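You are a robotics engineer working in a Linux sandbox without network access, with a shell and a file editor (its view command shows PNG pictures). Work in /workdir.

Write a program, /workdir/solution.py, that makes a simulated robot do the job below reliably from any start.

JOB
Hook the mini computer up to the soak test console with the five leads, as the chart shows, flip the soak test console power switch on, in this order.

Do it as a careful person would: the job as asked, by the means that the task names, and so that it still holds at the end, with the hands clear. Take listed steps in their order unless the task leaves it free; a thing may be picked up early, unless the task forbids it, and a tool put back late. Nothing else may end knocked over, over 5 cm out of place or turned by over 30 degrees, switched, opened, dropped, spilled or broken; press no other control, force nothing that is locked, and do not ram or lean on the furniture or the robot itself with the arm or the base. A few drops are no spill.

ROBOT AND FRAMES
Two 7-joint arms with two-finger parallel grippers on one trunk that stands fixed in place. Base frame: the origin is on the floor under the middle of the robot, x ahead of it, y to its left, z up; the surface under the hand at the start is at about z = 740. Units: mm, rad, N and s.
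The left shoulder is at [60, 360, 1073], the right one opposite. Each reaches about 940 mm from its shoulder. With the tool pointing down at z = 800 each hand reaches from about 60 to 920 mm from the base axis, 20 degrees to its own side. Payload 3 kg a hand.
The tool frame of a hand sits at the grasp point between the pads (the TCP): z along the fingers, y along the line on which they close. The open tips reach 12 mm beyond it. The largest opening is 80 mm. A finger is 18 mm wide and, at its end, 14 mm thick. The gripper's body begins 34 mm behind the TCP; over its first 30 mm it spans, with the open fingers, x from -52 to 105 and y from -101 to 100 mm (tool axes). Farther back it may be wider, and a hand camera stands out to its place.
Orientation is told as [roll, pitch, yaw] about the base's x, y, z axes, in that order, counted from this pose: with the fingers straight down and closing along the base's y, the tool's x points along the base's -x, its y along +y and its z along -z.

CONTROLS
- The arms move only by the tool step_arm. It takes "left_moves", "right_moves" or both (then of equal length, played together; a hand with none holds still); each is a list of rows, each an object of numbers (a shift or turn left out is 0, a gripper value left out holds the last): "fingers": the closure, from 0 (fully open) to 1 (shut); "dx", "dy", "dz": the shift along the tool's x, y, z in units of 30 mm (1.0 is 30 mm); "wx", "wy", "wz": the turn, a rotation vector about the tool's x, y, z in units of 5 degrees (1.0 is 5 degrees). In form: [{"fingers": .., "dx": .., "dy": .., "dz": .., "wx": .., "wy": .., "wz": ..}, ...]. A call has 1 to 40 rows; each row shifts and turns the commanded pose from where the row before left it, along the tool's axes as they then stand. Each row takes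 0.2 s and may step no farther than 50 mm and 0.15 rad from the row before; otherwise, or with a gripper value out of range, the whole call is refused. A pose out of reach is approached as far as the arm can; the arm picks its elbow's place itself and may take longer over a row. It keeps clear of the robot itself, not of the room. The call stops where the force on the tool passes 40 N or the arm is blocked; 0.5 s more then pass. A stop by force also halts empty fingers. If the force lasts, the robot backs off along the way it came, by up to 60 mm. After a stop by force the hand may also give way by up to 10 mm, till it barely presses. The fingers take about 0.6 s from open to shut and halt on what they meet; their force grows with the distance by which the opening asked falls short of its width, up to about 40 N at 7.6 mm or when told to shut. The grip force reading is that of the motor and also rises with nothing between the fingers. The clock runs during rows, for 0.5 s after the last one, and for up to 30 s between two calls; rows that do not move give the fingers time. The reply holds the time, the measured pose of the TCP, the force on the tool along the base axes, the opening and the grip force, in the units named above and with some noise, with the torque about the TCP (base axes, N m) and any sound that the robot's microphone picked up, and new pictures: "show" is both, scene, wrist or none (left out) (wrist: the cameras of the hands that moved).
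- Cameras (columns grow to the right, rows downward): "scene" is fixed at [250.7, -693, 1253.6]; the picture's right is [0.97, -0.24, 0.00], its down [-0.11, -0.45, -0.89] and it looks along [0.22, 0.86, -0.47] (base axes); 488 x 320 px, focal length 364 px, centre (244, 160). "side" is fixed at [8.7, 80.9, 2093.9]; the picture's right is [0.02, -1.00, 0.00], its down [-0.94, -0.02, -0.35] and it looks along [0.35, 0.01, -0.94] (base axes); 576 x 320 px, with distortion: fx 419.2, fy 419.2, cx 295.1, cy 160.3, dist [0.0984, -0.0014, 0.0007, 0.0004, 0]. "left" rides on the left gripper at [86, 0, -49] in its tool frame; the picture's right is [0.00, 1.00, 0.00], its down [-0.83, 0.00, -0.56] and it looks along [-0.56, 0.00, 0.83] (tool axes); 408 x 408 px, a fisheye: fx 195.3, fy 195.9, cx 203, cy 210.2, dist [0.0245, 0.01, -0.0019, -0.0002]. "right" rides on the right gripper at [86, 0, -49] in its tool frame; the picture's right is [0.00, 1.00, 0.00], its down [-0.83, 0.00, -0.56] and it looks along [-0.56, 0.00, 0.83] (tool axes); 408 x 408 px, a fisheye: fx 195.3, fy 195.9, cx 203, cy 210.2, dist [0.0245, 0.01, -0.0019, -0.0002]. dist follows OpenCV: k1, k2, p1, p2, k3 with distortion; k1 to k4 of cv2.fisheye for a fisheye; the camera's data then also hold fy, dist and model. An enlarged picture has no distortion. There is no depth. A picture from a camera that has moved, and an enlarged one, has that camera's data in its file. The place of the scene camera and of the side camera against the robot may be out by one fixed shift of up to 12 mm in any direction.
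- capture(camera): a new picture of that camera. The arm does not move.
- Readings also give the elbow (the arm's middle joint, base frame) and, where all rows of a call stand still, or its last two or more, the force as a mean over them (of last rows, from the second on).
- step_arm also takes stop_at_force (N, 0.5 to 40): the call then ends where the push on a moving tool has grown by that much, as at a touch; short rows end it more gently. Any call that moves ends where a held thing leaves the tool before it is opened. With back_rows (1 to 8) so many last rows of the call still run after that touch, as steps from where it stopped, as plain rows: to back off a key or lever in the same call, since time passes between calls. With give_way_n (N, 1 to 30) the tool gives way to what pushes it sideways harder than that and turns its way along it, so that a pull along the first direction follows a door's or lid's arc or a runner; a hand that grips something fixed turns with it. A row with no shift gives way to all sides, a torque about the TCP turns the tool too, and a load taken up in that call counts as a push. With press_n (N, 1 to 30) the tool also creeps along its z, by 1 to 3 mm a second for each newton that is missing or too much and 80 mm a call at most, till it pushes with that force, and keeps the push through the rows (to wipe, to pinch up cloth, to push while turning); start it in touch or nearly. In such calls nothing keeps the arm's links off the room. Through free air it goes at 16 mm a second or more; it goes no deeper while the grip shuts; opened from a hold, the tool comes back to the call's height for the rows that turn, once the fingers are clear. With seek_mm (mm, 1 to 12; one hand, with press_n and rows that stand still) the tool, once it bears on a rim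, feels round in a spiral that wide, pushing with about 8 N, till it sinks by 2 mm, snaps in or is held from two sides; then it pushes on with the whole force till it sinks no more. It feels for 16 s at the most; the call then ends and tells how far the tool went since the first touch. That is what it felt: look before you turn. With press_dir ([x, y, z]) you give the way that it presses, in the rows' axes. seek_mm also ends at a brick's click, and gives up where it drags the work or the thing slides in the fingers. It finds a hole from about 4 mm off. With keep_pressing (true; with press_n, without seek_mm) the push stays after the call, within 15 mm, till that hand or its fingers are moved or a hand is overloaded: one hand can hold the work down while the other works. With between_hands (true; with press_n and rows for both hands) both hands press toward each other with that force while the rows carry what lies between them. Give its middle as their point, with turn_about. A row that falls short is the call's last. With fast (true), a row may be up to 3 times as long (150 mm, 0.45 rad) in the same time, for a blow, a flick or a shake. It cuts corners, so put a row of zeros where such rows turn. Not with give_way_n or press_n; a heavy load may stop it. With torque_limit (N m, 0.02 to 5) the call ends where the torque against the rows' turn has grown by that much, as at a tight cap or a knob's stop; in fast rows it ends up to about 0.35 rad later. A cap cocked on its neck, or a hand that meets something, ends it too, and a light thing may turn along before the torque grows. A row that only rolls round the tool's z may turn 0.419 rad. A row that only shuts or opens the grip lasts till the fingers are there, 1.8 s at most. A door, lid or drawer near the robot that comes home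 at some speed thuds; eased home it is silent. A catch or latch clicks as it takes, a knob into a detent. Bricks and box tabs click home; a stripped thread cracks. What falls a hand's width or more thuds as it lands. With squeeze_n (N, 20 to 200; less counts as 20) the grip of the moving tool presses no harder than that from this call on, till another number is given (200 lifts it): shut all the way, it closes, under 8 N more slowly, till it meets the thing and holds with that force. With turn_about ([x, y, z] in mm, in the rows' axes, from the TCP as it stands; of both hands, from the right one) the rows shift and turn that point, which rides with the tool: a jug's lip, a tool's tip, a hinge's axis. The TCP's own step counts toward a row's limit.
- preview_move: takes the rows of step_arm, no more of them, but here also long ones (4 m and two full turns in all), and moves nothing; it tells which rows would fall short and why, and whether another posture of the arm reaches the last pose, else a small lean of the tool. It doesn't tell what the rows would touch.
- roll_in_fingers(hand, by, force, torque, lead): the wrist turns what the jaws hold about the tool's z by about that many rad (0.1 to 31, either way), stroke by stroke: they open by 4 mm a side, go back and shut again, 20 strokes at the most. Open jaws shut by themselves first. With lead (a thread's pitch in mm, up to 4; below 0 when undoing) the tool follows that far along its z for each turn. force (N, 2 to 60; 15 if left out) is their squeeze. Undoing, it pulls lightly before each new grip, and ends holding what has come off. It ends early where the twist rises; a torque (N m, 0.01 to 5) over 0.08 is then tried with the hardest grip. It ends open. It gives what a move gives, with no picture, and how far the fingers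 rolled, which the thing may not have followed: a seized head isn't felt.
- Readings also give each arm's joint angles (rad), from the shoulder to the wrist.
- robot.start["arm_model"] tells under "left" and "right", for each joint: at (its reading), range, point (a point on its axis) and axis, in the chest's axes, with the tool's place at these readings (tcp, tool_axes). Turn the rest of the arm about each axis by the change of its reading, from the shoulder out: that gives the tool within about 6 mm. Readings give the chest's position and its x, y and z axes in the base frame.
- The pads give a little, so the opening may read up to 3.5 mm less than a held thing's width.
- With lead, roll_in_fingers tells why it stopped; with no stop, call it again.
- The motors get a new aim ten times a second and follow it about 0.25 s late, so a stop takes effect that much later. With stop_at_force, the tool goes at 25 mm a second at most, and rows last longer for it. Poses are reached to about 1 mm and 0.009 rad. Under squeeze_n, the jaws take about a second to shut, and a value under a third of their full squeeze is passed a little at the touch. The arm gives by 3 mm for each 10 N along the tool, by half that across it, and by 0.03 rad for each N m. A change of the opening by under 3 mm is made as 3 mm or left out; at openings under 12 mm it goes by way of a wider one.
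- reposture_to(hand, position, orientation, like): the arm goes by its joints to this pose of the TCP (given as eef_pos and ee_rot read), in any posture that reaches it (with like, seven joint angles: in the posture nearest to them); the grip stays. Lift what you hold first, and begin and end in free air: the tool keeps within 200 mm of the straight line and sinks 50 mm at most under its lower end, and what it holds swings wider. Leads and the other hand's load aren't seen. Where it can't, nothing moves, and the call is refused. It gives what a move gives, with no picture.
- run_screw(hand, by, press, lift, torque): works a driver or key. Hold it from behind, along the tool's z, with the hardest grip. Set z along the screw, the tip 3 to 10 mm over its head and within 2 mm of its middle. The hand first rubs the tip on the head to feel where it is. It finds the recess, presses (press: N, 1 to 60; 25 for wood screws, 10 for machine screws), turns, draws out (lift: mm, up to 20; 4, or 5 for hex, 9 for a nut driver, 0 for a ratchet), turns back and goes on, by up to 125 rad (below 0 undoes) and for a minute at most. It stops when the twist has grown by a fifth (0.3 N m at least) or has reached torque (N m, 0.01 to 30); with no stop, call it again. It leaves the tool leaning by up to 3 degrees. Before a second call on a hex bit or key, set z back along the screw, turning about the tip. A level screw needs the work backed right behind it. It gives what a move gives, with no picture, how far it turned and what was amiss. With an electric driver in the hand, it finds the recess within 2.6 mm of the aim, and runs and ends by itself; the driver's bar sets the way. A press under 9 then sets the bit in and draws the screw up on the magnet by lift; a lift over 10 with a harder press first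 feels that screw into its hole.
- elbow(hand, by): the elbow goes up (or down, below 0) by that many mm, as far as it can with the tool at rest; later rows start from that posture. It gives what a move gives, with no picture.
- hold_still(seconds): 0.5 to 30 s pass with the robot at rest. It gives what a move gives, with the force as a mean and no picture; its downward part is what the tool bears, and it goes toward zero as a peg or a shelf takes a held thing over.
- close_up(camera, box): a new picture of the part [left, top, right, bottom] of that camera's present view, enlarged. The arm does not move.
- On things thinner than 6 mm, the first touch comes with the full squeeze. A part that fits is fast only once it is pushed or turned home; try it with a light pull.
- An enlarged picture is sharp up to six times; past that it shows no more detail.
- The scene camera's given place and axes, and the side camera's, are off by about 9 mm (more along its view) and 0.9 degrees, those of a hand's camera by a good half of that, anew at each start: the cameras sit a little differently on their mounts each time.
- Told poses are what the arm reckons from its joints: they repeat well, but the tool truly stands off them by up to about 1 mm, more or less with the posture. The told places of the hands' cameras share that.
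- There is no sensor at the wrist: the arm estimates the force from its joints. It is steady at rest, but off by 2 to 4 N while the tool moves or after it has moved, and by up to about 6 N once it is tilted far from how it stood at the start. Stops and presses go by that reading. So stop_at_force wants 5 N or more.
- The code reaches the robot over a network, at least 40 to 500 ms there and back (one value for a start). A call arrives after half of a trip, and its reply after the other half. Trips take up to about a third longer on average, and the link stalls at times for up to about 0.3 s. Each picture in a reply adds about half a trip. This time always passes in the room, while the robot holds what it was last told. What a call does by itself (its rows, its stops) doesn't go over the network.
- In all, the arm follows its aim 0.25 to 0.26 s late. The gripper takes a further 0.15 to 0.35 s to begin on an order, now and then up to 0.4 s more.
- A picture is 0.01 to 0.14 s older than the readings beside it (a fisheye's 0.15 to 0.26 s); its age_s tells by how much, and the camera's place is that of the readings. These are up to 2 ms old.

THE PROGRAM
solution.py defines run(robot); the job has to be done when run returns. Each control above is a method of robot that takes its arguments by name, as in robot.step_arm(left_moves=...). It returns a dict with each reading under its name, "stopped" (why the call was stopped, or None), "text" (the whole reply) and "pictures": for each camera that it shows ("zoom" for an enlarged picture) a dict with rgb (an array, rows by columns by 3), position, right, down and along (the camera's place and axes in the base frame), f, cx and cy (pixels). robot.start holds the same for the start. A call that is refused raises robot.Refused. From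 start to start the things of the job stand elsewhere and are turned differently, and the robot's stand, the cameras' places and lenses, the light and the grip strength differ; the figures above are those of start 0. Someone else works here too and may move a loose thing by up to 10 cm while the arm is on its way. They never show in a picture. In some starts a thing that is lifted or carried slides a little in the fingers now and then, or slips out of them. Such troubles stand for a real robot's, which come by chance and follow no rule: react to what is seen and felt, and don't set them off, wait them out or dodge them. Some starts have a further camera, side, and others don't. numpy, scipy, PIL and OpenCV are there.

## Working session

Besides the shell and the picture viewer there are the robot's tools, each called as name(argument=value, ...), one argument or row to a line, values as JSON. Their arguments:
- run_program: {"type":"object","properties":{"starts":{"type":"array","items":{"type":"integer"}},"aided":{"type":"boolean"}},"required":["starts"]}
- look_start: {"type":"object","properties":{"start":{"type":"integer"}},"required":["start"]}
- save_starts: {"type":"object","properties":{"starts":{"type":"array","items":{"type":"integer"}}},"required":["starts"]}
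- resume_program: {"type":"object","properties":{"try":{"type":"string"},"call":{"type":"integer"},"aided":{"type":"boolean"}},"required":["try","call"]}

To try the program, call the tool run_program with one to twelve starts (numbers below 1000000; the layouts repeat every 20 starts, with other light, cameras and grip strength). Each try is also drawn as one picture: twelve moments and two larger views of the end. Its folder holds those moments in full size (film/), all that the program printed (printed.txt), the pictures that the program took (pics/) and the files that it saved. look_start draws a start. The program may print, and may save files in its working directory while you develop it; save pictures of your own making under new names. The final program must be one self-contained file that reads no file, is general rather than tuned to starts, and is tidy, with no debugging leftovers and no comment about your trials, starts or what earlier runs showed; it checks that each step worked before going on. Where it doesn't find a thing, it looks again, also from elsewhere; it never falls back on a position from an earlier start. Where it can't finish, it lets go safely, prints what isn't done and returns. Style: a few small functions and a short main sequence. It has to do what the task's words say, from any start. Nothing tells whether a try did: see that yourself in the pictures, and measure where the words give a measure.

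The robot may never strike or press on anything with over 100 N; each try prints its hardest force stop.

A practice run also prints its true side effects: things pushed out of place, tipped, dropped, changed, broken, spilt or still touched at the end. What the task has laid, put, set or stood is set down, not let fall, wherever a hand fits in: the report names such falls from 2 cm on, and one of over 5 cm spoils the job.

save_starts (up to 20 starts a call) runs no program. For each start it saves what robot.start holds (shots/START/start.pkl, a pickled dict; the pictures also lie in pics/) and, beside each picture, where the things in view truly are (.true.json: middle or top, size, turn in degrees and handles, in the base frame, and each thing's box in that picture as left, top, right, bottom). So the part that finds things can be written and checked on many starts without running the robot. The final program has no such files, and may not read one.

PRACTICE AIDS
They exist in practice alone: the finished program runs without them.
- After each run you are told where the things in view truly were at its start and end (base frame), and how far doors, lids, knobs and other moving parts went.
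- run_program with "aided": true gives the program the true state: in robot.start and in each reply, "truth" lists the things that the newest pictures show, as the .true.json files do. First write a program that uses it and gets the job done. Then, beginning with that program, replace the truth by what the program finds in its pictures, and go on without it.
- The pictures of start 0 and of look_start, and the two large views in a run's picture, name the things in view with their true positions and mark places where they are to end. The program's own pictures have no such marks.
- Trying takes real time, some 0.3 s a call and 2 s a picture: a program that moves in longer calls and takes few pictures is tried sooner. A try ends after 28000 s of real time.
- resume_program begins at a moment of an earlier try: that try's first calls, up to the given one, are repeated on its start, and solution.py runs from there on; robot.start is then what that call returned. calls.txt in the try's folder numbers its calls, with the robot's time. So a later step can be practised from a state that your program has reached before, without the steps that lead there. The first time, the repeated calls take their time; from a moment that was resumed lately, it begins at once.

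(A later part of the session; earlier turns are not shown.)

```bash
cd /workdir; cp solution.py /tmp/solution_resume_dev.py; cp /tmp/solution_059.py solution.py; cat src/1_head.py src/2_arm.py
```

```text
"""Hook the mini computer up to the soak test console with five leads and switch the console on.

One hand works at a time. First it eases both cases back against the rail behind them. Then it looks the leads
over, does one step and looks again: it draws out a plug that lies too close to a case, moves one that is in the
way, or plugs in the next one. When all ten plugs have snapped in and are seen in their sockets, it presses the rocker.

Lengths are in mm, in the base frame. A pose of a thing is (x, y, z, heading); that of a plug is the middle of
its body's front. A stance of a hand is (x, y, z, heading, tilt): the hand's camera looks along the heading,
and a positive tilt leans the hand back toward that camera.
"""
import pickle, sys  # dev
from collections import Counter, namedtuple
from contextlib import suppress
from itertools import product

import cv2
import numpy as np
from scipy.spatial.transform import Rotation

TABLE = 740.0
SOCKET_HEIGHT = TABLE + 42
CAMERA = np.array([86.0, 0, -49])  # in the tool frame

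Plug = namedtuple('Plug', 'width height body tip round')
Socket = namedtuple('Socket', 'along width height round')
Grip = namedtuple('Grip', 'back height tilt skew')  # behind the body's front; of the fingertips over its underside

FIRM = Grip(20.5, 1.5, 0.21, 0)  # the tilt keeps the back of the hand off the case while the plug goes in
LIGHT = Grip(17, 4.0, 0, 0)      # the fingertips pass over other cables
NARROW, WIDE = 4, 80             # the openings with which the fingers push things, and span a plug's length
GENTLE, FULL = 20, 200           # limits to the fingers' squeeze
PATIENCE = 60                    # so many setbacks are put up with

PLUGS = {
    'black': Plug(21, 11, 32, 9, False),
    'yellow': Plug(15, 13, 28, 13, False),
    'red': Plug(12, 12, 31, 9, True),
    'green': Plug(11, 11, 28, 14, True),
    'blue': Plug(17, 10, 30, 9, False),
}
SLEEVE = np.array([[-14, -3.5, -3.5], [0, 3.5, 3.5]])  # lowest and highest corner, from the back of a plug's body
# Red, green and blue of the leads, as shares of the table's.
HUES = {'yellow': (1.09, 0.93, 0.31), 'red': (0.87, 0.32, 0.31), 'green': (0.15, 0.6, 0.25), 'blue': (0.17, 0.28, 0.7)}
# The chart: each lead's socket on the computer and on the console.
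CHART = {
    'red': {'computer': '19 V', 'console': '19 V'},
    'black': {'computer': 'VIDEO', 'console': 'VIDEO'},
    'blue': {'computer': 'USB B', 'console': 'KEYS'},
    'yellow': {'computer': 'NET', 'console': 'TEST'},
    'green': {'computer': 'SOUND', 'console': 'SOUND'},
}
# The way that the loose plugs point on each side, and the order in which no cable hangs before a free socket.
SIDE = {'computer': 1, 'console': -1}
ORDER = {'computer': ('green', 'yellow', 'blue', 'black', 'red'),
         'console': ('black', 'red', 'yellow', 'blue', 'green')}
GROUND = {'computer': (-196, 170), 'console': (-380, 0)}  # where they may be laid, to the left of the first socket
# Sockets by their distance to the right of the first one.
SOCKETS = {
    'computer': {
        '19 V': Socket(0, 6.9, 6.9, True), 'VIDEO': Socket(34, 15.5, 6, False),
        'USB A': Socket(70, 13.7, 6, False), 'USB B': Socket(104, 13.7, 6, False),
        'NET': Socket(137, 13.4, 9.5, False), 'MIC': Socket(167, 4.9, 4.9, True),
        'SOUND': Socket(196, 4.9, 4.9, True)},
    'console': {
        'VIDEO': Socket(0, 15.5, 6, False), '19 V': Socket(36, 6.9, 6.9, True),
        'OFFICE': Socket(70, 13.4, 9.5, False), 'TEST': Socket(104, 13.4, 9.5, False),
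        'KEYS': Socket(139, 13.7, 6, False), 'SOUND': Socket(173, 4.9, 4.9, True)},
}
# Lowest and highest corner of each case, from its first socket: inward, to the left, up.
CASES = {'computer': ([0, -220, -42], [160, 24, 32]), 'console': ([0, -265, -42], [150, 28, 51])}
SWITCH = np.array([33.0, -207, 63])  # top of the rocker, from the console's first socket


class Trouble(Exception):
    """A step did not work."""


class NoWay(Trouble):
    """A step cannot be done that way; nothing has been touched."""


def log(*words):  # dev
    with open('log.txt', 'a') as f, np.printoptions(precision=2, suppress=True, linewidth=200):  # dev
        print(*[round(float(w), 2) if isinstance(w, float) else w for w in words], file=f)  # dev


# ---------------------------------------------------------------- geometry

def place(pose, points):
    """Base coordinates of points given in the frame of a pose, or of each of many poses."""
    pose = np.asarray(pose, float)[..., None, :]
    x, y, z = np.atleast_2d(points).T
    cos, sin = np.cos(pose[..., 3]), np.sin(pose[..., 3])
    out = pose[..., :3] + np.stack([cos * x - sin * y, sin * x + cos * y, z + 0 * cos], -1)
    return out if np.ndim(points) > 1 else out[..., 0, :]


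def local(pose, points):
    """Coordinates of points in the frame of a pose."""
    return (np.asarray(points) - pose[:3]) @ Rotation.from_euler('z', pose[3]).as_matrix()


def shifted(pose, ahead=0.0, left=0.0, up=0.0):
    """A pose or stance moved along its own level axes."""
    return np.r_[place(pose, [ahead, left, up]), pose[3:]]


def tool_axes(stance):
    return Rotation.from_euler('yz', [-stance[4], stance[3]]).as_matrix() * [-1, 1, -1]


def route(stances, step=80.0, turn=0.5):
    """The stances after the first, with more between them so that no step is long."""
    out = []
    for a, b in zip(stances, stances[1:]):
        count = max(np.linalg.norm((b - a)[:3]) / step, np.linalg.norm((b - a)[3:]) / turn, 1)
        out += list(np.linspace(a, b, int(np.ceil(count)) + 1)[1:])
    return out


def lattice(*axes):
    return np.stack(np.meshgrid(*axes, indexing='ij'), -1).reshape(-1, len(axes))


def brick(low, high):
    """Points some 10 mm apart on the edges of a cuboid."""
    points = lattice(*[np.linspace(a, b, int((b - a) / 10) + 2) for a, b in zip(low, high)])
    return points[((points == low) | (points == high)).sum(1) > 1]


HAND_BODY = np.vstack([brick([-21, -101, -60], [21, 101, -34]), brick([-31, -103, -100], [31, 103, -60]),
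                       brick([-52, -18, -85], [-28, 18, -47]), brick([31, -6, -100], [72, 6, -72]),
                       brick([72, -16, -85], [102, 16, -43])])


def hand_points(stance, opening):
    """Points on the edges of a hand and its fingers."""
    finger = brick([-9, opening / 2, -34], [9, opening / 2 + 14, 12])
    return stance[:3] + np.vstack([HAND_BODY, finger, finger * [1, -1, 1]]) @ tool_axes(stance).T


def holding(colour, pose, grip):
    """Stance of a hand that holds a plug."""
    rise = grip.height - PLUGS[colour].height / 2 + 12 * np.cos(grip.tilt) + 9 * abs(np.sin(grip.tilt))
    return np.r_[place(pose, [-grip.back, 0, rise]), pose[3] + grip.skew, grip.tilt]


def gape(colour, grip):
    """The opening with which the fingers come down round a plug."""
    return (PLUGS[colour].width + 18 * abs(np.sin(grip.skew))) / np.cos(grip.skew) + 7


def poking(point, heading, tilt):
    """Stance of a hand whose fingers have their lowest edge at a point."""
    stance = np.r_[point, heading, tilt]
    stance[:3] -= tool_axes(stance) @ [9 * np.sign(tilt), 0, 12]
    return stance


def clearance(points, obstacles):
    """Least distance of points (along the last axis but one) from cuboids (pose, low, high)."""
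    least = np.inf
    for pose, low, high in obstacles:
        inside = local(pose, points)
        beyond = np.maximum(low - inside, inside - high)
        distance = np.linalg.norm(np.maximum(beyond, 0), axis=-1) + np.minimum(beyond.max(-1), 0)
        least = np.minimum(least, distance.min(-1))
    return least


# ---------------------------------------------------------------- moving an arm

class Arm:
    """One arm with its gripper and camera."""

    def __init__(self, robot, side):
        self.robot, self.side, self.reply = robot, side, robot.start
        self.sign = 1 if side == 'left' else -1
        self.model = {k: np.array(v) for k, v in robot.start['arm_model'][side].items()}
        self.chest = np.array(robot.start['chest position'])
        self.lens = robot.start['pictures'][side]
        self.eye = np.zeros(3)  # how far the camera truly sits off its told place, in its own axes
        self.stance = self.measured()
        self.sounds, self.settled = [], False
        self.held = None  # the width that the fingers have shut on
        self.other = None
        self.parking = np.array([370, 660 * self.sign, 1105, 0.77 * self.sign, 0])

    def read(self, name):
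        return np.array(self.reply[f'{self.side}_{name}'])

    def call(self, control, **arguments):
        try:
            self.reply = control(**arguments)
        except self.robot.Refused as refusal:
            raise Trouble(f'the {self.side} arm refused a move: {refusal}') from refusal
        self.settled = False
        self.sounds += [line for line in self.reply['text'].splitlines() if line.startswith('heard')]
        log('   ', self.side[0], ('repo' if 'like' in arguments else 'hold' if 'seconds' in arguments else 'step'), self.reply['time'], self.read('eef_pos'), self.read('ee_rot'), 'F', self.read('contact_force'), 'w', self.read('grip_width'), 'q', self.read('joint angles'), (self.reply['stopped'] or '')[:110], [l for l in self.reply['text'].splitlines() if l.startswith('heard')] or '')  # dev
        return self.reply['stopped']

    def step(self, rows, **options):
        return self.call(self.robot.step_arm, **{f'{self.side}_moves': rows}, **options)

    def forward(self, joints):
        """For each row of joint angles: the tool's place and axes, and the joints' points and axes."""
        turn, shift, points, axes = np.tile(np.eye(3), (len(joints), 1, 1)), self.chest, [], []
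        for axis, point, angle in zip(self.model['axis'], self.model['point'], (joints - self.model['at']).T):
            points.append(turn @ point + shift)
            axes.append(turn @ axis)
            turn = turn @ Rotation.from_rotvec(angle[:, None] * axis).as_matrix()
            shift = points[-1] - turn @ point
        tool = turn @ self.model['tool_axes'].T
        return turn @ self.model['tcp'] + shift, tool, np.stack(points, 1), np.stack(axes, 1)

    def solve(self, joints, stance, rounds=12):
        """Postures near the given ones that reach a stance, and their slack (rad; below 0: not reached)."""
        low, high = self.model['range'].T
        for left in range(rounds, 0, -1):
            tcp, tool, points, axes = self.forward(joints)
            twist = Rotation.from_matrix(tool_axes(stance) @ tool.transpose(0, 2, 1)).as_rotvec()
            error = np.c_[(stance[:3] - tcp) / 300, twist]
            columns = np.concatenate([np.cross(axes, tcp[:, None] - points) / 300, axes], 2)
            jacobian = columns.transpose(0, 2, 1)
            away = 0.5 * (left > 4) * (np.exp(4 * (low - joints)) - np.exp(4 * (joints - high)))
            rest = error[..., None] - jacobian @ away[..., None]
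            change = away + (columns @ np.linalg.solve(jacobian @ columns + 1e-3 * np.eye(6), rest))[..., 0]
            joints = np.clip(joints + change / np.maximum(1, 2.5 * abs(change).max(1, keepdims=True)), low, high)
        return joints, np.where(abs(error).max(1) < 3e-3, self.slack(joints), -1)

    def slack(self, joints):
        """How far postures keep from the joints' limits, the elbow from the table and the arm from itself."""
        tcp, tool, points, axes = self.forward(joints)
        low, high = self.model['range'].T
        shoulder = points[:, :1] + np.linspace(-60, 60, 3)[:, None] * axes[:, 1:2]
        forearm = points[:, 5:6] - 85 * axes[:, 5:6] + self.sign * np.linspace(0, 120, 4)[:, None] * axes[:, 4:5]
        fold = np.linalg.norm(shoulder[:, :, None] - forearm[:, None], axis=-1).min((1, 2))
        flange = np.linalg.norm((tcp - 150 * tool[:, :, 2] - points[:, 0])[:, :2], axis=1)
        across = np.linalg.norm((self.bones(tcp, tool, points) - points[:, :1] * [1, -1, 1])[..., :2], axis=2).min(1)
        return np.min([*(joints - low).T, *(high - joints).T, (points[:, 3, 2] - TABLE - 250) / 300,
                       (fold - 130) / 150, (flange - 198) / 100, (across - 200) / 200], axis=0)

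    def follow(self, joints, stances):
        """The postures along some stances from each given one, and the least slack on the way."""
        path, least = [joints], np.inf
        for stance in stances:
            joints, slack = self.solve(joints, stance)
            least = np.minimum(least, np.where(abs(joints - path[-1]).max(1) < 1.0, slack, -1))
            path.append(joints)
        return np.stack(path[1:], 1), least

    def reposture(self, position, axes, joints):
        stopped = self.call(self.robot.reposture_to, hand=self.side, position=position.tolist(), like=joints.tolist(),
                            orientation=Rotation.from_matrix(axes * [-1, 1, -1]).as_euler('xyz').tolist())
        self.stance = self.measured()
        if stopped:
            raise Trouble(f'the {self.side} arm was stopped: {stopped}')

    def measured(self):
        _, pitch, heading = self.read('ee_rot')
        return np.r_[self.read('eef_pos'), heading, -pitch]

    def travel(self, *stances):
        """Go through stances on straight lines, keeping the joints off their limits."""
        for stance in route([self.stance, *stances]):
            path, slack = self.follow(self.read('joint angles')[None], [stance])
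            if slack[0] < -0.1:
                raise Trouble(f'the {self.side} arm cannot go this way from its posture')
            self.reposture(stance[:3], tool_axes(stance), path[0, 0])
            self.stance = stance

    def lead(self, *stances):
        """Take a held plug through stances in short steps; if a cable catches, go back the same way but not down."""
        passed = [self.stance]
        for stance in route([self.stance, *stances], 35, 0.3):
            self.travel(stance)
            if np.linalg.norm(self.read('contact_force')) > 8:
                self.travel(*[back for back in passed[::-1] if back[2] > passed[-1][2] - 3])
                raise Trouble('a cable caught on the way')
            passed.append(stance)

    def postures(self, stance, *later):
        """Postures for a stance that also serve for later ones: roomy and near ones first, with their slack."""
        now = self.read('joint angles')
        seeds = np.random.default_rng(0).uniform(*self.model['range'].T, (90, 7))
        seeds[:20] = now + 0.2 * (seeds[:20] - now)
        joints, slack = self.solve(seeds, stance, 40)
        if later:
            slack = np.minimum(slack, self.follow(joints, route([stance, *later]))[1])
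        order = np.argsort(0.03 * np.linalg.norm(joints - now, axis=1) - np.minimum(slack, 0.3))
        order = order[slack[order] > 0.02]
        return joints[order], slack[order]

    @staticmethod
    def bones(tcp, tool, points):
        """For each posture, points along the arm from the shoulder to the hand."""
        knots = [points[:, 1], points[:, 3], points[:, 5], tcp - 220 * tool[:, :, 2], tcp - 60 * tool[:, :, 2]]
        return np.concatenate([np.linspace(a, b, 4, axis=1) for a, b in zip(knots, knots[1:])], 1)

    def room(self, joints, obstacles):
        """For each posture, how far the hand and the wrist keep from the obstacles and from the other arm."""
        tcp, tool, points, _ = self.forward(joints)
        hand = tcp[:, None] + np.vstack([HAND_BODY[::2], [[0, 54, 12], [0, -54, 12]]]) @ tool.transpose(0, 2, 1)
        other = self.bones(*self.other.forward(self.other.read('joint angles')[None])[:3])[0]
        apart = np.linalg.norm(self.bones(tcp, tool, points)[:, :, None] - other, axis=-1).min((1, 2))
        return np.min([clearance(hand, obstacles), clearance(points[:, 3:], obstacles) - 100, apart - 170], axis=0)

    def ways(self, obstacles, goals, chance):
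        """Clear ways by the joints to one of the goal postures, the direct ones first: the postures to pass."""
        now = self.read('joint angles')
        for attempt in range(200 * bool(len(goals))):
            goal, detour = goals[attempt % len(goals)], attempt >= len(goals)
            via = (now + goal) / 2 + detour * chance.normal(0, 0.2 + attempt / 400, 7)
            count = int(max(abs(via - now).max(), abs(goal - via).max()) / 0.7) + 1
            path = np.vstack([np.linspace(now, via, 6 * count, endpoint=False), np.linspace(via, goal, 6 * count + 1)])
            room, slack = self.room(path, obstacles), self.slack(path)
            ramp = np.arange(len(path)) - 3.0
            needed = np.minimum(np.minimum(room[0] + ramp, room[-1] + ramp[::-1]), 25)
            if (room > needed).all() and slack.min() > min(slack[0] - 0.01, 0):
                log('  way', 'attempt', attempt, 'dist', np.linalg.norm(goal - now), 'slack', slack[-1], 'room', room.min())  # dev
                return path[6::6] if count > 1 or detour else path[-1:]
        raise Trouble(f'the {self.side} arm finds no clear way')

    def swing(self, obstacles, stance, goals):
        """Go to a stance by the joints, into one of the goal postures."""
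        goals, chance = goals[:8], np.random.default_rng(0)
        log('  swing', self.side, stance, len(goals))  # dev
        for left in (3, 2, 1, 0):
            way = self.ways(obstacles, goals, chance)
            try:
                for tcp, tool, joints in zip(*self.forward(way[:-1])[:2], way) if len(way) > 1 else ():
                    self.reposture(tcp, tool, joints)
                self.reposture(stance[:3], tool_axes(stance), way[-1])
                self.stance = stance.copy()
                return
            except Trouble:
                log('  REFUSED', sys.exc_info()[1])  # dev
                if not left or self.reply.get('stopped'):
                    raise
                goals = np.roll(goals, -2, axis=0)

    def park(self, obstacles):
        """Go out of the way, with the elbow up."""
        if np.linalg.norm(self.stance - self.parking) > 5:
            upright = np.array([[self.parking[3], -0.36, 0, 2.36, 0, 1.14, 0]])
            self.swing(obstacles, self.parking, self.solve(upright, self.parking)[0])

    def slide(self, stance, step=20.0, **options):
        """A short straight move in rows of the given length; tells why it stopped, if it did."""
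        steps = [self.stance] + route([self.stance, stance], step, 0.1)
        rows = []
        for a, b in zip(steps, steps[1:]):
            shift = (b - a)[:3] @ tool_axes(a) / 30
            turn = Rotation.from_matrix(tool_axes(a).T @ tool_axes(b)).as_rotvec(degrees=True) / 5
            rows.append(dict(zip(('dx', 'dy', 'dz', 'wx', 'wy', 'wz'), np.r_[shift, turn].tolist())))
        stopped = self.step(rows, **options)
        way = stance - self.stance
        done = (self.read('eef_pos') - self.stance[:3]) @ way[:3] / max(way[:3] @ way[:3], 1e-6) if stopped else 1
        self.stance = self.stance + done * way
        return stopped

    def seek(self):
        """Feel round for a hole that lies level ahead, and press into it."""
        ahead = [np.cos(self.stance[3]), np.sin(self.stance[3]), 0] @ tool_axes(self.stance)
        self.step([{}] * 3, press_n=25, seek_mm=5, press_dir=ahead.tolist())
        log('  SEEK', local(self.stance[:4], self.read('eef_pos')), self.reply['text'][-200:].replace('\n', ' '))  # dev
        self.stance = self.measured()

    def heard(self, sound):
        return any(sound in line for line in self.sounds)

    def open_wide(self):
        if self.read('grip_width') < 70:
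            self.grip(80)

    def grip(self, opening):
        """Set the opening, and tell the width that the fingers came to."""
        limit = {'squeeze_n': FULL} if self.held is None else {}  # a hold does not get harder before it ends
        self.step([{'fingers': float(1 - opening / 80)}], **limit)
        self.held = None
        return float(self.read('grip_width'))

    def shut(self, squeeze):
        """Shut the fingers on something, and tell the width that they came to."""
        stopped = self.step([{'fingers': 1.0}], squeeze_n=squeeze)
        self.held = float(self.read('grip_width'))
        if stopped or self.read('contact_force')[2] > 12:
            raise Trouble('the fingers jammed as they shut')
        return self.held

    def look(self, points=None):
        """A picture from the hand's camera: whole, or enlarged to the part that shows the points."""
        if not self.settled:
            self.call(self.robot.hold_still, seconds=0.5)
        self.settled = True
        if points is None:
            reply = self.robot.capture(camera=self.side)
            return keep(View(reply['pictures'][self.side], self.eye), self, reply)  # dev
            return View(reply['pictures'][self.side], self.eye)
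        turn = tool_axes(self.stance) @ Rotation.from_euler('y', -0.594).as_matrix()
        whole = dict(self.lens, position=self.stance[:3] + tool_axes(self.stance) @ CAMERA,
                     right=turn[:, 1], down=-turn[:, 0], along=turn[:, 2])
        pixels = View(whole, self.eye).pixels(points)
        last = len(self.lens['rgb'])
        half = np.clip(np.ptp(pixels, axis=0).max() / 2, last / 12, last / 3.6)
        middle = np.clip((pixels.min(0) + pixels.max(0)) / 2, half, last - half)
        reply = self.robot.close_up(camera=self.side, box=[int(v) for v in np.r_[middle - half, middle + half]])
        return keep(View(reply['pictures']['zoom'], self.eye), self, reply)  # dev
        return View(reply['pictures']['zoom'], self.eye)


def keep(view, arm, reply, count=[0]):  # dev
    frame = sys._getframe(2)  # dev
    tag = {'calibrate': 'pads', 'find_panel': 'panel', 'look_closely': 'hover_{colour}', 'sight_socket': 'held_{colour}', 'rocker': 'switch'}.get(frame.f_code.co_name, frame.f_code.co_name).format(**frame.f_locals)  # dev
    count[0] += 1  # dev
    view.truth = reply.get('truth')  # dev
    pickle.dump(dict(view.picture, eye=arm.eye, stance=arm.stance, truth=view.truth, width=arm.read('grip_width'), pos=arm.read('eef_pos'), rot=arm.read('ee_rot')), open(f'{count[0]:03d}_{arm.side}_{tag}.pkl', 'wb'))  # dev
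    log('  pic', count[0], tag)  # dev
    return view  # dev
```

```bash
cd /workdir; cat src/7_steps.py src/9_main.py
```

```text
# ---------------------------------------------------------------- steps

def nudge(arm, start, *goals):
    """Push toward some stances with the springy outside of a half-open finger and come back; tell how far it got."""
    arm.travel(start)
    any(arm.slide(goal, step=1.3, stop_at_force=32) for goal in goals)
    reached = np.linalg.norm(arm.read('eef_pos') - start[:3])
    log('  SQUARE', reached, arm.read('contact_force'), arm.read('grip_width'), (arm.reply['stopped'] or '')[45:80])  # dev
    arm.slide(start)
    arm.grip(40)
    return reached


def square(bench, case):
    """Ease the ends of a case back in turn, till both stand against the rail behind it.

    Then the case neither gives way to the plugs nor stands in the way of a hand at the other one.
    """
    pose, (low, high) = bench.cases[case], CASES[case]
    ends = [(high[1] - 45, 0.45), (low[1] + 45, -0.45)][::SIDE[case]]  # each swings about the other's rear corner
    for turn in np.pi / 2, -np.pi / 2:
        outer, inner = ([np.r_[place(pose, [way - 48, left + slant * way, high[2] - 6]), pose[3] + turn, 0]
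                         for way in (0, 40, 65)] for left, slant in ends)
        with suppress(NoWay):
            arm, reached = bench.enlist(shifted(outer[0], up=50), *outer, *inner), np.zeros(2)
            arm.grip(40)
            lower(arm, outer[0], 4)
            for _ in range(4):
                before, reached = reached, np.array([nudge(arm, *outer), nudge(arm, *inner)])
                if (reached < before + 2.5).all():
                    break
            let_go(arm, 135)
            return find_panel(bench, case)


def look_closely(bench, colour, strict=False):
    """Pose of a loose plug, from a close view by the hand above it; if strict, no other lead may flank it."""
    rough = bench.loose[colour]
    bench.arm.open_wide()
    view = bench.arm.look(place(rough, lattice([-60, 25], [-40, 40], [0])))
    sight = Sight(view, bench.boxes())
    pose, score = sight.plugs(colour, (rough, (-35, -18), (5, 18)), rough[3])[0]
    log('  hover', colour, local(rough, pose[:3]), pose[3] - rough[3], score, 'truly', truly(view, colour, pose))  # dev
    pose[3] = rough[3] + (pose[3] - rough[3] + np.pi) % (2 * np.pi) - np.pi
    if score < 0.4:
        raise Trouble(f'the {colour} plug is not where it was seen')
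    if abs(pose[3] - rough[3]) > 0.6:
        bench.loose[colour] = pose
        bench.grips[colour] = grips(bench, colour)
        raise NoWay(f'the {colour} plug points another way than it seemed to')
    if strict and sight.flanked(colour, pose):
        log('REFUSED flanked')  # dev
        raise NoWay(f'another lead lies along the {colour} plug')
    return pose


def lower(arm, stance, most):
    """Come down gently to a stance; something may stop the hand so far above it at most."""
    if arm.stance[2] - stance[2] < 20 or not arm.slide(shifted(stance, up=15), step=5, stop_at_force=10):
        arm.slide(stance, step=2.5, stop_at_force=6)
    if arm.read('eef_pos')[2] - stance[2] > most:
        raise Trouble('the hand came down on something')


def take(bench, colour, grip, later, strict=False):
    """Take a loose plug, with an arm that can go on through later stances; tell the grip that it got.

    If strict, any sign that another cable comes between the fingers ends it.
    """
    width, stance = PLUGS[colour].width, holding(colour, bench.loose[colour], grip)
    if not bench.fits(colour, bench.loose[colour][None], grip)[0]:
        raise NoWay(f'there is no room for this grip on the {colour} plug')
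    arm = bench.enlist(lookout(bench, stance), stance, *later)
    pose = look_closely(bench, colour, strict)
    arm.grip(gape(colour, grip))
    stance = holding(colour, pose, grip)
    bench.balked.append((colour, grip))
    lower(arm, stance, (5 if PLUGS[colour].round else 6) - grip.height)  # the fingertips must reach below its middle
    held = arm.shut(GENTLE)
    log('  held', colour, grip, arm.stance[2] - stance[2], held - width)  # dev
    if not (width - 4 if grip is FIRM else 4) < held < width + (-0.1 if strict else 1.5):
        raise Trouble(f'the fingers did not shut on the {colour} plug alone')
    bench.balked.clear()
    return grip._replace(height=grip.height + arm.read('eef_pos')[2] - stance[2], skew=0)


def tighten(arm, colour):
    """Lift a plug clear of the table, where the fingers could jam, and hold it with the whole squeeze."""
    arm.slide(shifted(arm.stance, up=12), step=4)
    excess = arm.shut(FULL) - PLUGS[colour].width
    log('  firm', colour, excess)  # dev
    if not -4 < excess < (-0.5 if PLUGS[colour].round else 1.5):
        raise Trouble(f'the {colour} plug does not sit squarely in the fingers')


def still_held(arm, colour):
    if arm.read('grip_width') < arm.held - 3:
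        raise Trouble(f'the {colour} plug slipped out of the fingers')


def let_go(arm, height=90):
    """Set down what the hand may hold, and rise to a height over the table."""
    if arm.stance[2] < TABLE + height - 5:
        if arm.held is not None and arm.read('grip_width') > 2:
            arm.slide(np.r_[arm.stance[:2], min(TABLE + 12, arm.stance[2]), arm.stance[3:]], step=2.5, stop_at_force=6)
        if arm.held is not None:
            arm.grip(arm.read('grip_width') + 9)
        arm.slide(np.r_[arm.stance[:2], TABLE + height, arm.stance[3:]])


def move(bench, case, colour, attempt, most_covered=1):
    """Draw a plug to a better place."""
    options, places = bench.grips[colour][:40], spots(bench, case, colour, 12 * min(attempt - 1, 2))[:60]
    places = places[covered(bench, colour, places, FIRM.back) <= most_covered] if len(places) else places
    for spot, grip in product(places[::12], options[attempt % 2:] + options[:attempt % 2]):
        start, end = holding(colour, bench.loose[colour], grip), holding(colour, spot, grip._replace(skew=0))
        if not bench.fits(colour, spot[None], grip._replace(skew=0))[0]:
            continue
        way = carry(bench, case, colour, shifted(start, up=22), shifted(end, up=22))
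        with suppress(NoWay):
            grip = take(bench, colour, grip, [*way, end])
            log('  to', local(bench.cases[case], spot[:3]), spot[3], grip)  # dev
            arm = bench.arm
            arm.lead(shifted(arm.stance, up=22), *way)
            still_held(arm, colour)
            arm.slide(shifted(holding(colour, spot, grip), up=1), step=2.5, stop_at_force=6)
            arm.grip(PLUGS[colour].width + 7)
            return let_go(arm)
    raise NoWay(f'there is no place for the {colour} plug')


def stage(bench, case, colour, attempt):
    """Draw a plug to where the table is bare round it."""
    move(bench, case, colour, attempt, 0.015)


def reach_in(bench, colour, stance, length, opening, to_table):
    """Bring the fingers down by a plug close before a case, with an arm that can then go back by some length."""
    out, high = -np.sign(length), TABLE + 125 - stance[2]
    above = np.r_[shifted(stance, 68 + 55 * out, 0, high)[:4], -0.3]
    arm = bench.enlist(above, shifted(stance, up=high), stance, shifted(stance, -length))
    log('  reach', stance, length, to_table, bench.room([stance], opening))  # dev
    stance[:2] += (look_closely(bench, colour) - bench.loose[colour])[:2]
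    arm.grip(opening)
    arm.travel(shifted(stance, 9 * out, 0, high))
    if arm.slide(shifted(stance, 9 * out, 0, 17), step=4, stop_at_force=10):
        raise Trouble('the hand came down on something')
    if arm.slide(shifted(stance, up=15), step=1.2, stop_at_force=5):
        arm.slide(shifted(arm.stance, out))
    lower(arm, np.r_[arm.stance[:2], stance[2] - 3 * to_table, stance[3:]], 3.5)
    arm.slide(shifted(arm.stance, up=0.6))
    return arm


def rake(bench, case, colour, attempt):
    """Draw a plug away from the cases with the fingertips."""
    options = rakes(bench, case, colour)
    for stance, length, to_table in options[2 * attempt % max(len(options), 1):][:30]:
        with suppress(NoWay):
            arm = reach_in(bench, colour, stance, length, NARROW, to_table)
            arm.slide(shifted(arm.stance, -length), step=5, stop_at_force=15)
            arm.slide(shifted(arm.stance, 5 * np.sign(length), 0, 14))
            return let_go(arm)
    raise NoWay(f'the fingers cannot get behind the {colour} plug')


def pluck(bench, case, colour, attempt):
    """Draw a plug that lies along a case away from it, holding it by its two ends."""
    options = plucks(bench, case, colour)
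    for stance in options[attempt % max(len(options), 1):]:
        with suppress(NoWay):
            arm = reach_in(bench, colour, stance, -55, WIDE, False)
            arm.shut(GENTLE)
            arm.slide(shifted(arm.stance, 55), step=5, stop_at_force=15)
            arm.grip(WIDE)
            return let_go(arm)
    raise NoWay(f'the fingers cannot get round the {colour} plug')


def shove(bench, case, colour, attempt):
    """Push a plug back along its cable with the fingertips."""
    for start, end in shoves(bench, colour):
        with suppress(NoWay):
            arm = bench.enlist(lookout(bench, start), start, end)
            log('  shove', start, end)  # dev
            arm.grip(NARROW)
            lower(arm, start, 4)
            arm.slide(end + [0, 0, arm.stance[2] - start[2] + 0.5, 0, 0], step=4, stop_at_force=12)
            return let_go(arm)
    raise NoWay(f'the fingers cannot get before the {colour} plug')


def push(arm, force):
    """Push straight ahead, slowly, till the push is so hard; tell whether a plug has snapped in."""
    for length in 35, 25:
        if arm.slide(shifted(arm.stance, length), step=0.9, stop_at_force=force) or arm.heard('snap'):
            break
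    log('  pushed', force, local(arm.aim[:4], arm.read('eef_pos')), arm.read('contact_force'), arm.sounds)  # dev
    return arm.heard('snap')


def seat(bench, case, colour):
    """Push the held plug home and let it go, feeling for the hole if need be; tell whether it is out of the hand."""
    arm = bench.arm
    arm.sounds.clear()
    if not (push(arm, 22) or push(arm, 34)):
        still_held(arm, colour)
        arm.slide(shifted(arm.stance, -2))
        arm.seek()
    if arm.heard('snap') or push(arm, 34):
        bench.seated.add((colour, case))
    elif not arm.slide(shifted(arm.stance, -20), step=1, stop_at_force=10):  # a harder pull would drag the case
        return False
    arm.slide(shifted(arm.stance, 0.15 * min(arm.read('contact_force')[0], 0)))
    arm.grip(arm.read('grip_width') + 5)
    arm.slide(shifted(arm.stance, up=30), step=5)
    arm.travel(shifted(arm.stance, -15, 0, 35))
    return True


def sight_socket(bench, case, colour):
    """How far to the left of its supposed place a socket is seen from the hand that holds its plug before it."""
    arm, pose = bench.arm, bench.cases[case]
    still_held(arm, colour)
    view = arm.look(arm.stance[:3] + lattice([-65, 15], [-22, 22], [0, 12]) @ tool_axes(arm.stance).T)
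    edges = socket_edges([SOCKETS[case][CHART[colour][case]]], (0.4, 0.9))
    seen, score = search(lambda poses: view.contrast(place(poses, edges)), pose, (6, 6, 4, 0), (13, 25, 9, 1), 3)
    left = local(pose, seen[:3])[1]
    log('  socket', local(bench.cases[case], seen[:3]), score, 'in hand', truly(view, colour, shifted(arm.stance[:4], *-holding(colour, np.zeros(4), FIRM)[:3])))  # dev
    if score < 0.1 + 0.08 * abs(left):  # farther off, the fingers' edges can pass for it
        raise Trouble(f'the socket for the {colour} plug is not seen')
    return left


def plug_in(bench, case, colour, attempt):
    """Take a plug and push it into its socket; bring it back if it does not go in."""
    tip, socket = PLUGS[colour].tip, bench.socket(colour, case)
    home = holding(colour, socket, FIRM)
    if case == 'computer' and clearance(hand_points(home, 0), bench.boxes()) < 1:
        square(bench, 'console')
    way = approach(holding(colour, bench.loose[colour], FIRM), shifted(home, -tip - 32))
    grip = take(bench, colour, FIRM, [*way, home, shifted(home, up=40)], strict=attempt < 4)
    droop = 0.09 * (bench.misses[colour] % 3)  # a plug that lay nose down points low in the fingers
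    home = holding(colour, socket, grip._replace(height=grip.height - 26 * droop, tilt=grip.tilt + droop))
    arm = bench.arm
    arm.aim = home  # dev
    tighten(arm, colour)
    arm.lead(*way)
    arm.slide(shifted(home, -tip - 4, sight_socket(bench, case, colour)), step=5, stop_at_force=10)
    if not seat(bench, case, colour):
        bench.misses[colour] += 1
        arm.slide(way[-1], step=3)
        arm.lead(*way[-2::-1])
        raise Trouble(f'the {colour} plug did not go into the {case}')
    del bench.misses[colour]


def push_on(bench, case, colour, attempt):
    """Take a plug that sticks in its socket and push it home."""
    stance = holding(colour, shifted(bench.socket(colour, case), -4, (0, 2.5, -2.5)[attempt % 3]), FIRM)
    arm = bench.enlist(shifted(stance, -15, 0, 65), stance, shifted(stance, 25))
    arm.aim = stance  # dev
    arm.grip(PLUGS[colour].width + 4)
    arm.travel(shifted(stance, up=25))
    lower(arm, stance, 4)
    for squeeze in GENTLE, FULL:
        arm.shut(squeeze)
    if not seat(bench, case, colour):
        arm.slide(shifted(stance, -60), step=3)
        raise Trouble(f'the {colour} plug did not go home in the {case}')


def advance(bench, case, tried):
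    """Look, and do the most urgent step that there is a way for; tell whether there was anything to do."""
    survey(bench, case)
    if not bench.waiting(case):
        return False
    bench.grips = {colour: grips(bench, colour) for colour in bench.loose}
    for step, colour in choices(bench, case, tried):
        log('STEP', step.__name__, colour, case, tried[step, colour], bench.arm.reply['time'])  # dev
        tried[step, colour] += 1
        with suppress(NoWay):
            step(bench, case, colour, tried[step, colour] - 1)
            bench.balked.clear()
            return True
    bench.balked.clear()
    raise Trouble(f'no way is found to plug the {bench.waiting(case)[0]} lead into the {case}')


def persist(bench, action, *arguments):
    """Do something till it works, letting go and changing arms after each setback."""
    while True:
        try:
            result = action(bench, *arguments)
            bench.shunned = None
            return result
        except Trouble:
            log('TROUBLE', sys.exc_info()[1])  # dev
            bench.setbacks += 1
            if bench.setbacks > PATIENCE:
                raise
            let_go(bench.arm, 135)
            bench.shunned = bench.arm


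def hook_up(bench, case):
    """Plug all five leads into a case; tell whether there was anything to do."""
    tried = Counter()
    for _ in range(60):
        if not persist(bench, advance, case, tried):
            return bool(tried)
    raise Trouble(f'the leads would not all go into the {case}')


def rocker(bench):
    """Points that cover the red rocker as it is seen from a set place, in the console's frame."""
    pose = bench.cases['console']
    top = place(pose, SWITCH)
    arm = bench.enlist(poking(top + [0, 0, 60], pose[3], 0.25))
    arm.open_wide()
    view = arm.look(top + lattice([-35, 35], [-35, 35], [0]))
    rgb, points = plan_of(view, top[2], top[:2] - 35, top[:2] + 35, 3)
    red = local(pose, points[np.nan_to_num(redness(rgb)) > 0.5])
    log('SWITCH', len(red), len(red) and np.percentile(red, 99, axis=0), arm.sounds, [(t['now'], local(pose, t['pivot'])) for t in view.truth or [] if 'switch' in t['name']])  # dev
    if len(red) < 2000:
        raise Trouble('the rocker is not seen')
    return red


def press(bench, point, force):
    """Press down on a point of the console's top with the fingertips; tell whether something clicked."""
    stance = poking(place(bench.cases['console'], point), bench.cases['console'][3], -0.25)
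    arm = bench.enlist(shifted(stance, up=60), shifted(stance, up=-14))
    arm.grip(NARROW)
    arm.travel(shifted(stance, up=10))
    arm.sounds.clear()
    arm.slide(shifted(stance, up=-14), step=0.7, stop_at_force=force)
    arm.slide(shifted(stance, up=50))
    return arm.heard('click')


def switch_on(bench):
    """Press the rocker's raised far edge down, and see that its top has tipped away from the camera."""
    off = persist(bench, rocker)
    for force, beyond in (12, 8), (24, 4), (34, 11):
        edge = [np.percentile(off[:, 0], 99) + beyond, np.median(off[:, 1]), SWITCH[2]]
        clicked = persist(bench, press, edge, force)
        if len(persist(bench, rocker)) < (0.96 if clicked else 0.9) * len(off):
            return
    raise Trouble('the rocker did not go over')


def run(robot):
    bench = Bench(robot)
    try:
        for action, (arm, case) in product((find_case, calibrate), zip(bench.arms, ORDER)):
            action(bench, arm, case)
        for action, case in product((find_panel, square), reversed(ORDER)):
            persist(bench, action, case)
        hook_up(bench, 'computer')
        while hook_up(bench, 'console') and hook_up(bench, 'computer'):
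            pass
        switch_on(bench)
    except Trouble as trouble:
        missing = [f'the {colour} lead is not in the {case}' for case in ORDER for colour in bench.waiting(case)]
        print(f'Stopped, as {trouble}. Not done:', ', '.join(missing + ['the console is not switched on']))
    except Exception:  # dev
        import traceback  # dev
        log('TROUBLE CRASH', traceback.format_exc())  # dev
        print('CRASH')  # dev
    with suppress(Trouble):
        let_go(bench.arm, 135)
        if len(bench.cases) == len(CASES):
            bench.arm.park(bench.obstacles())
    log('END', bench.arm.reply['time'])  # dev
```

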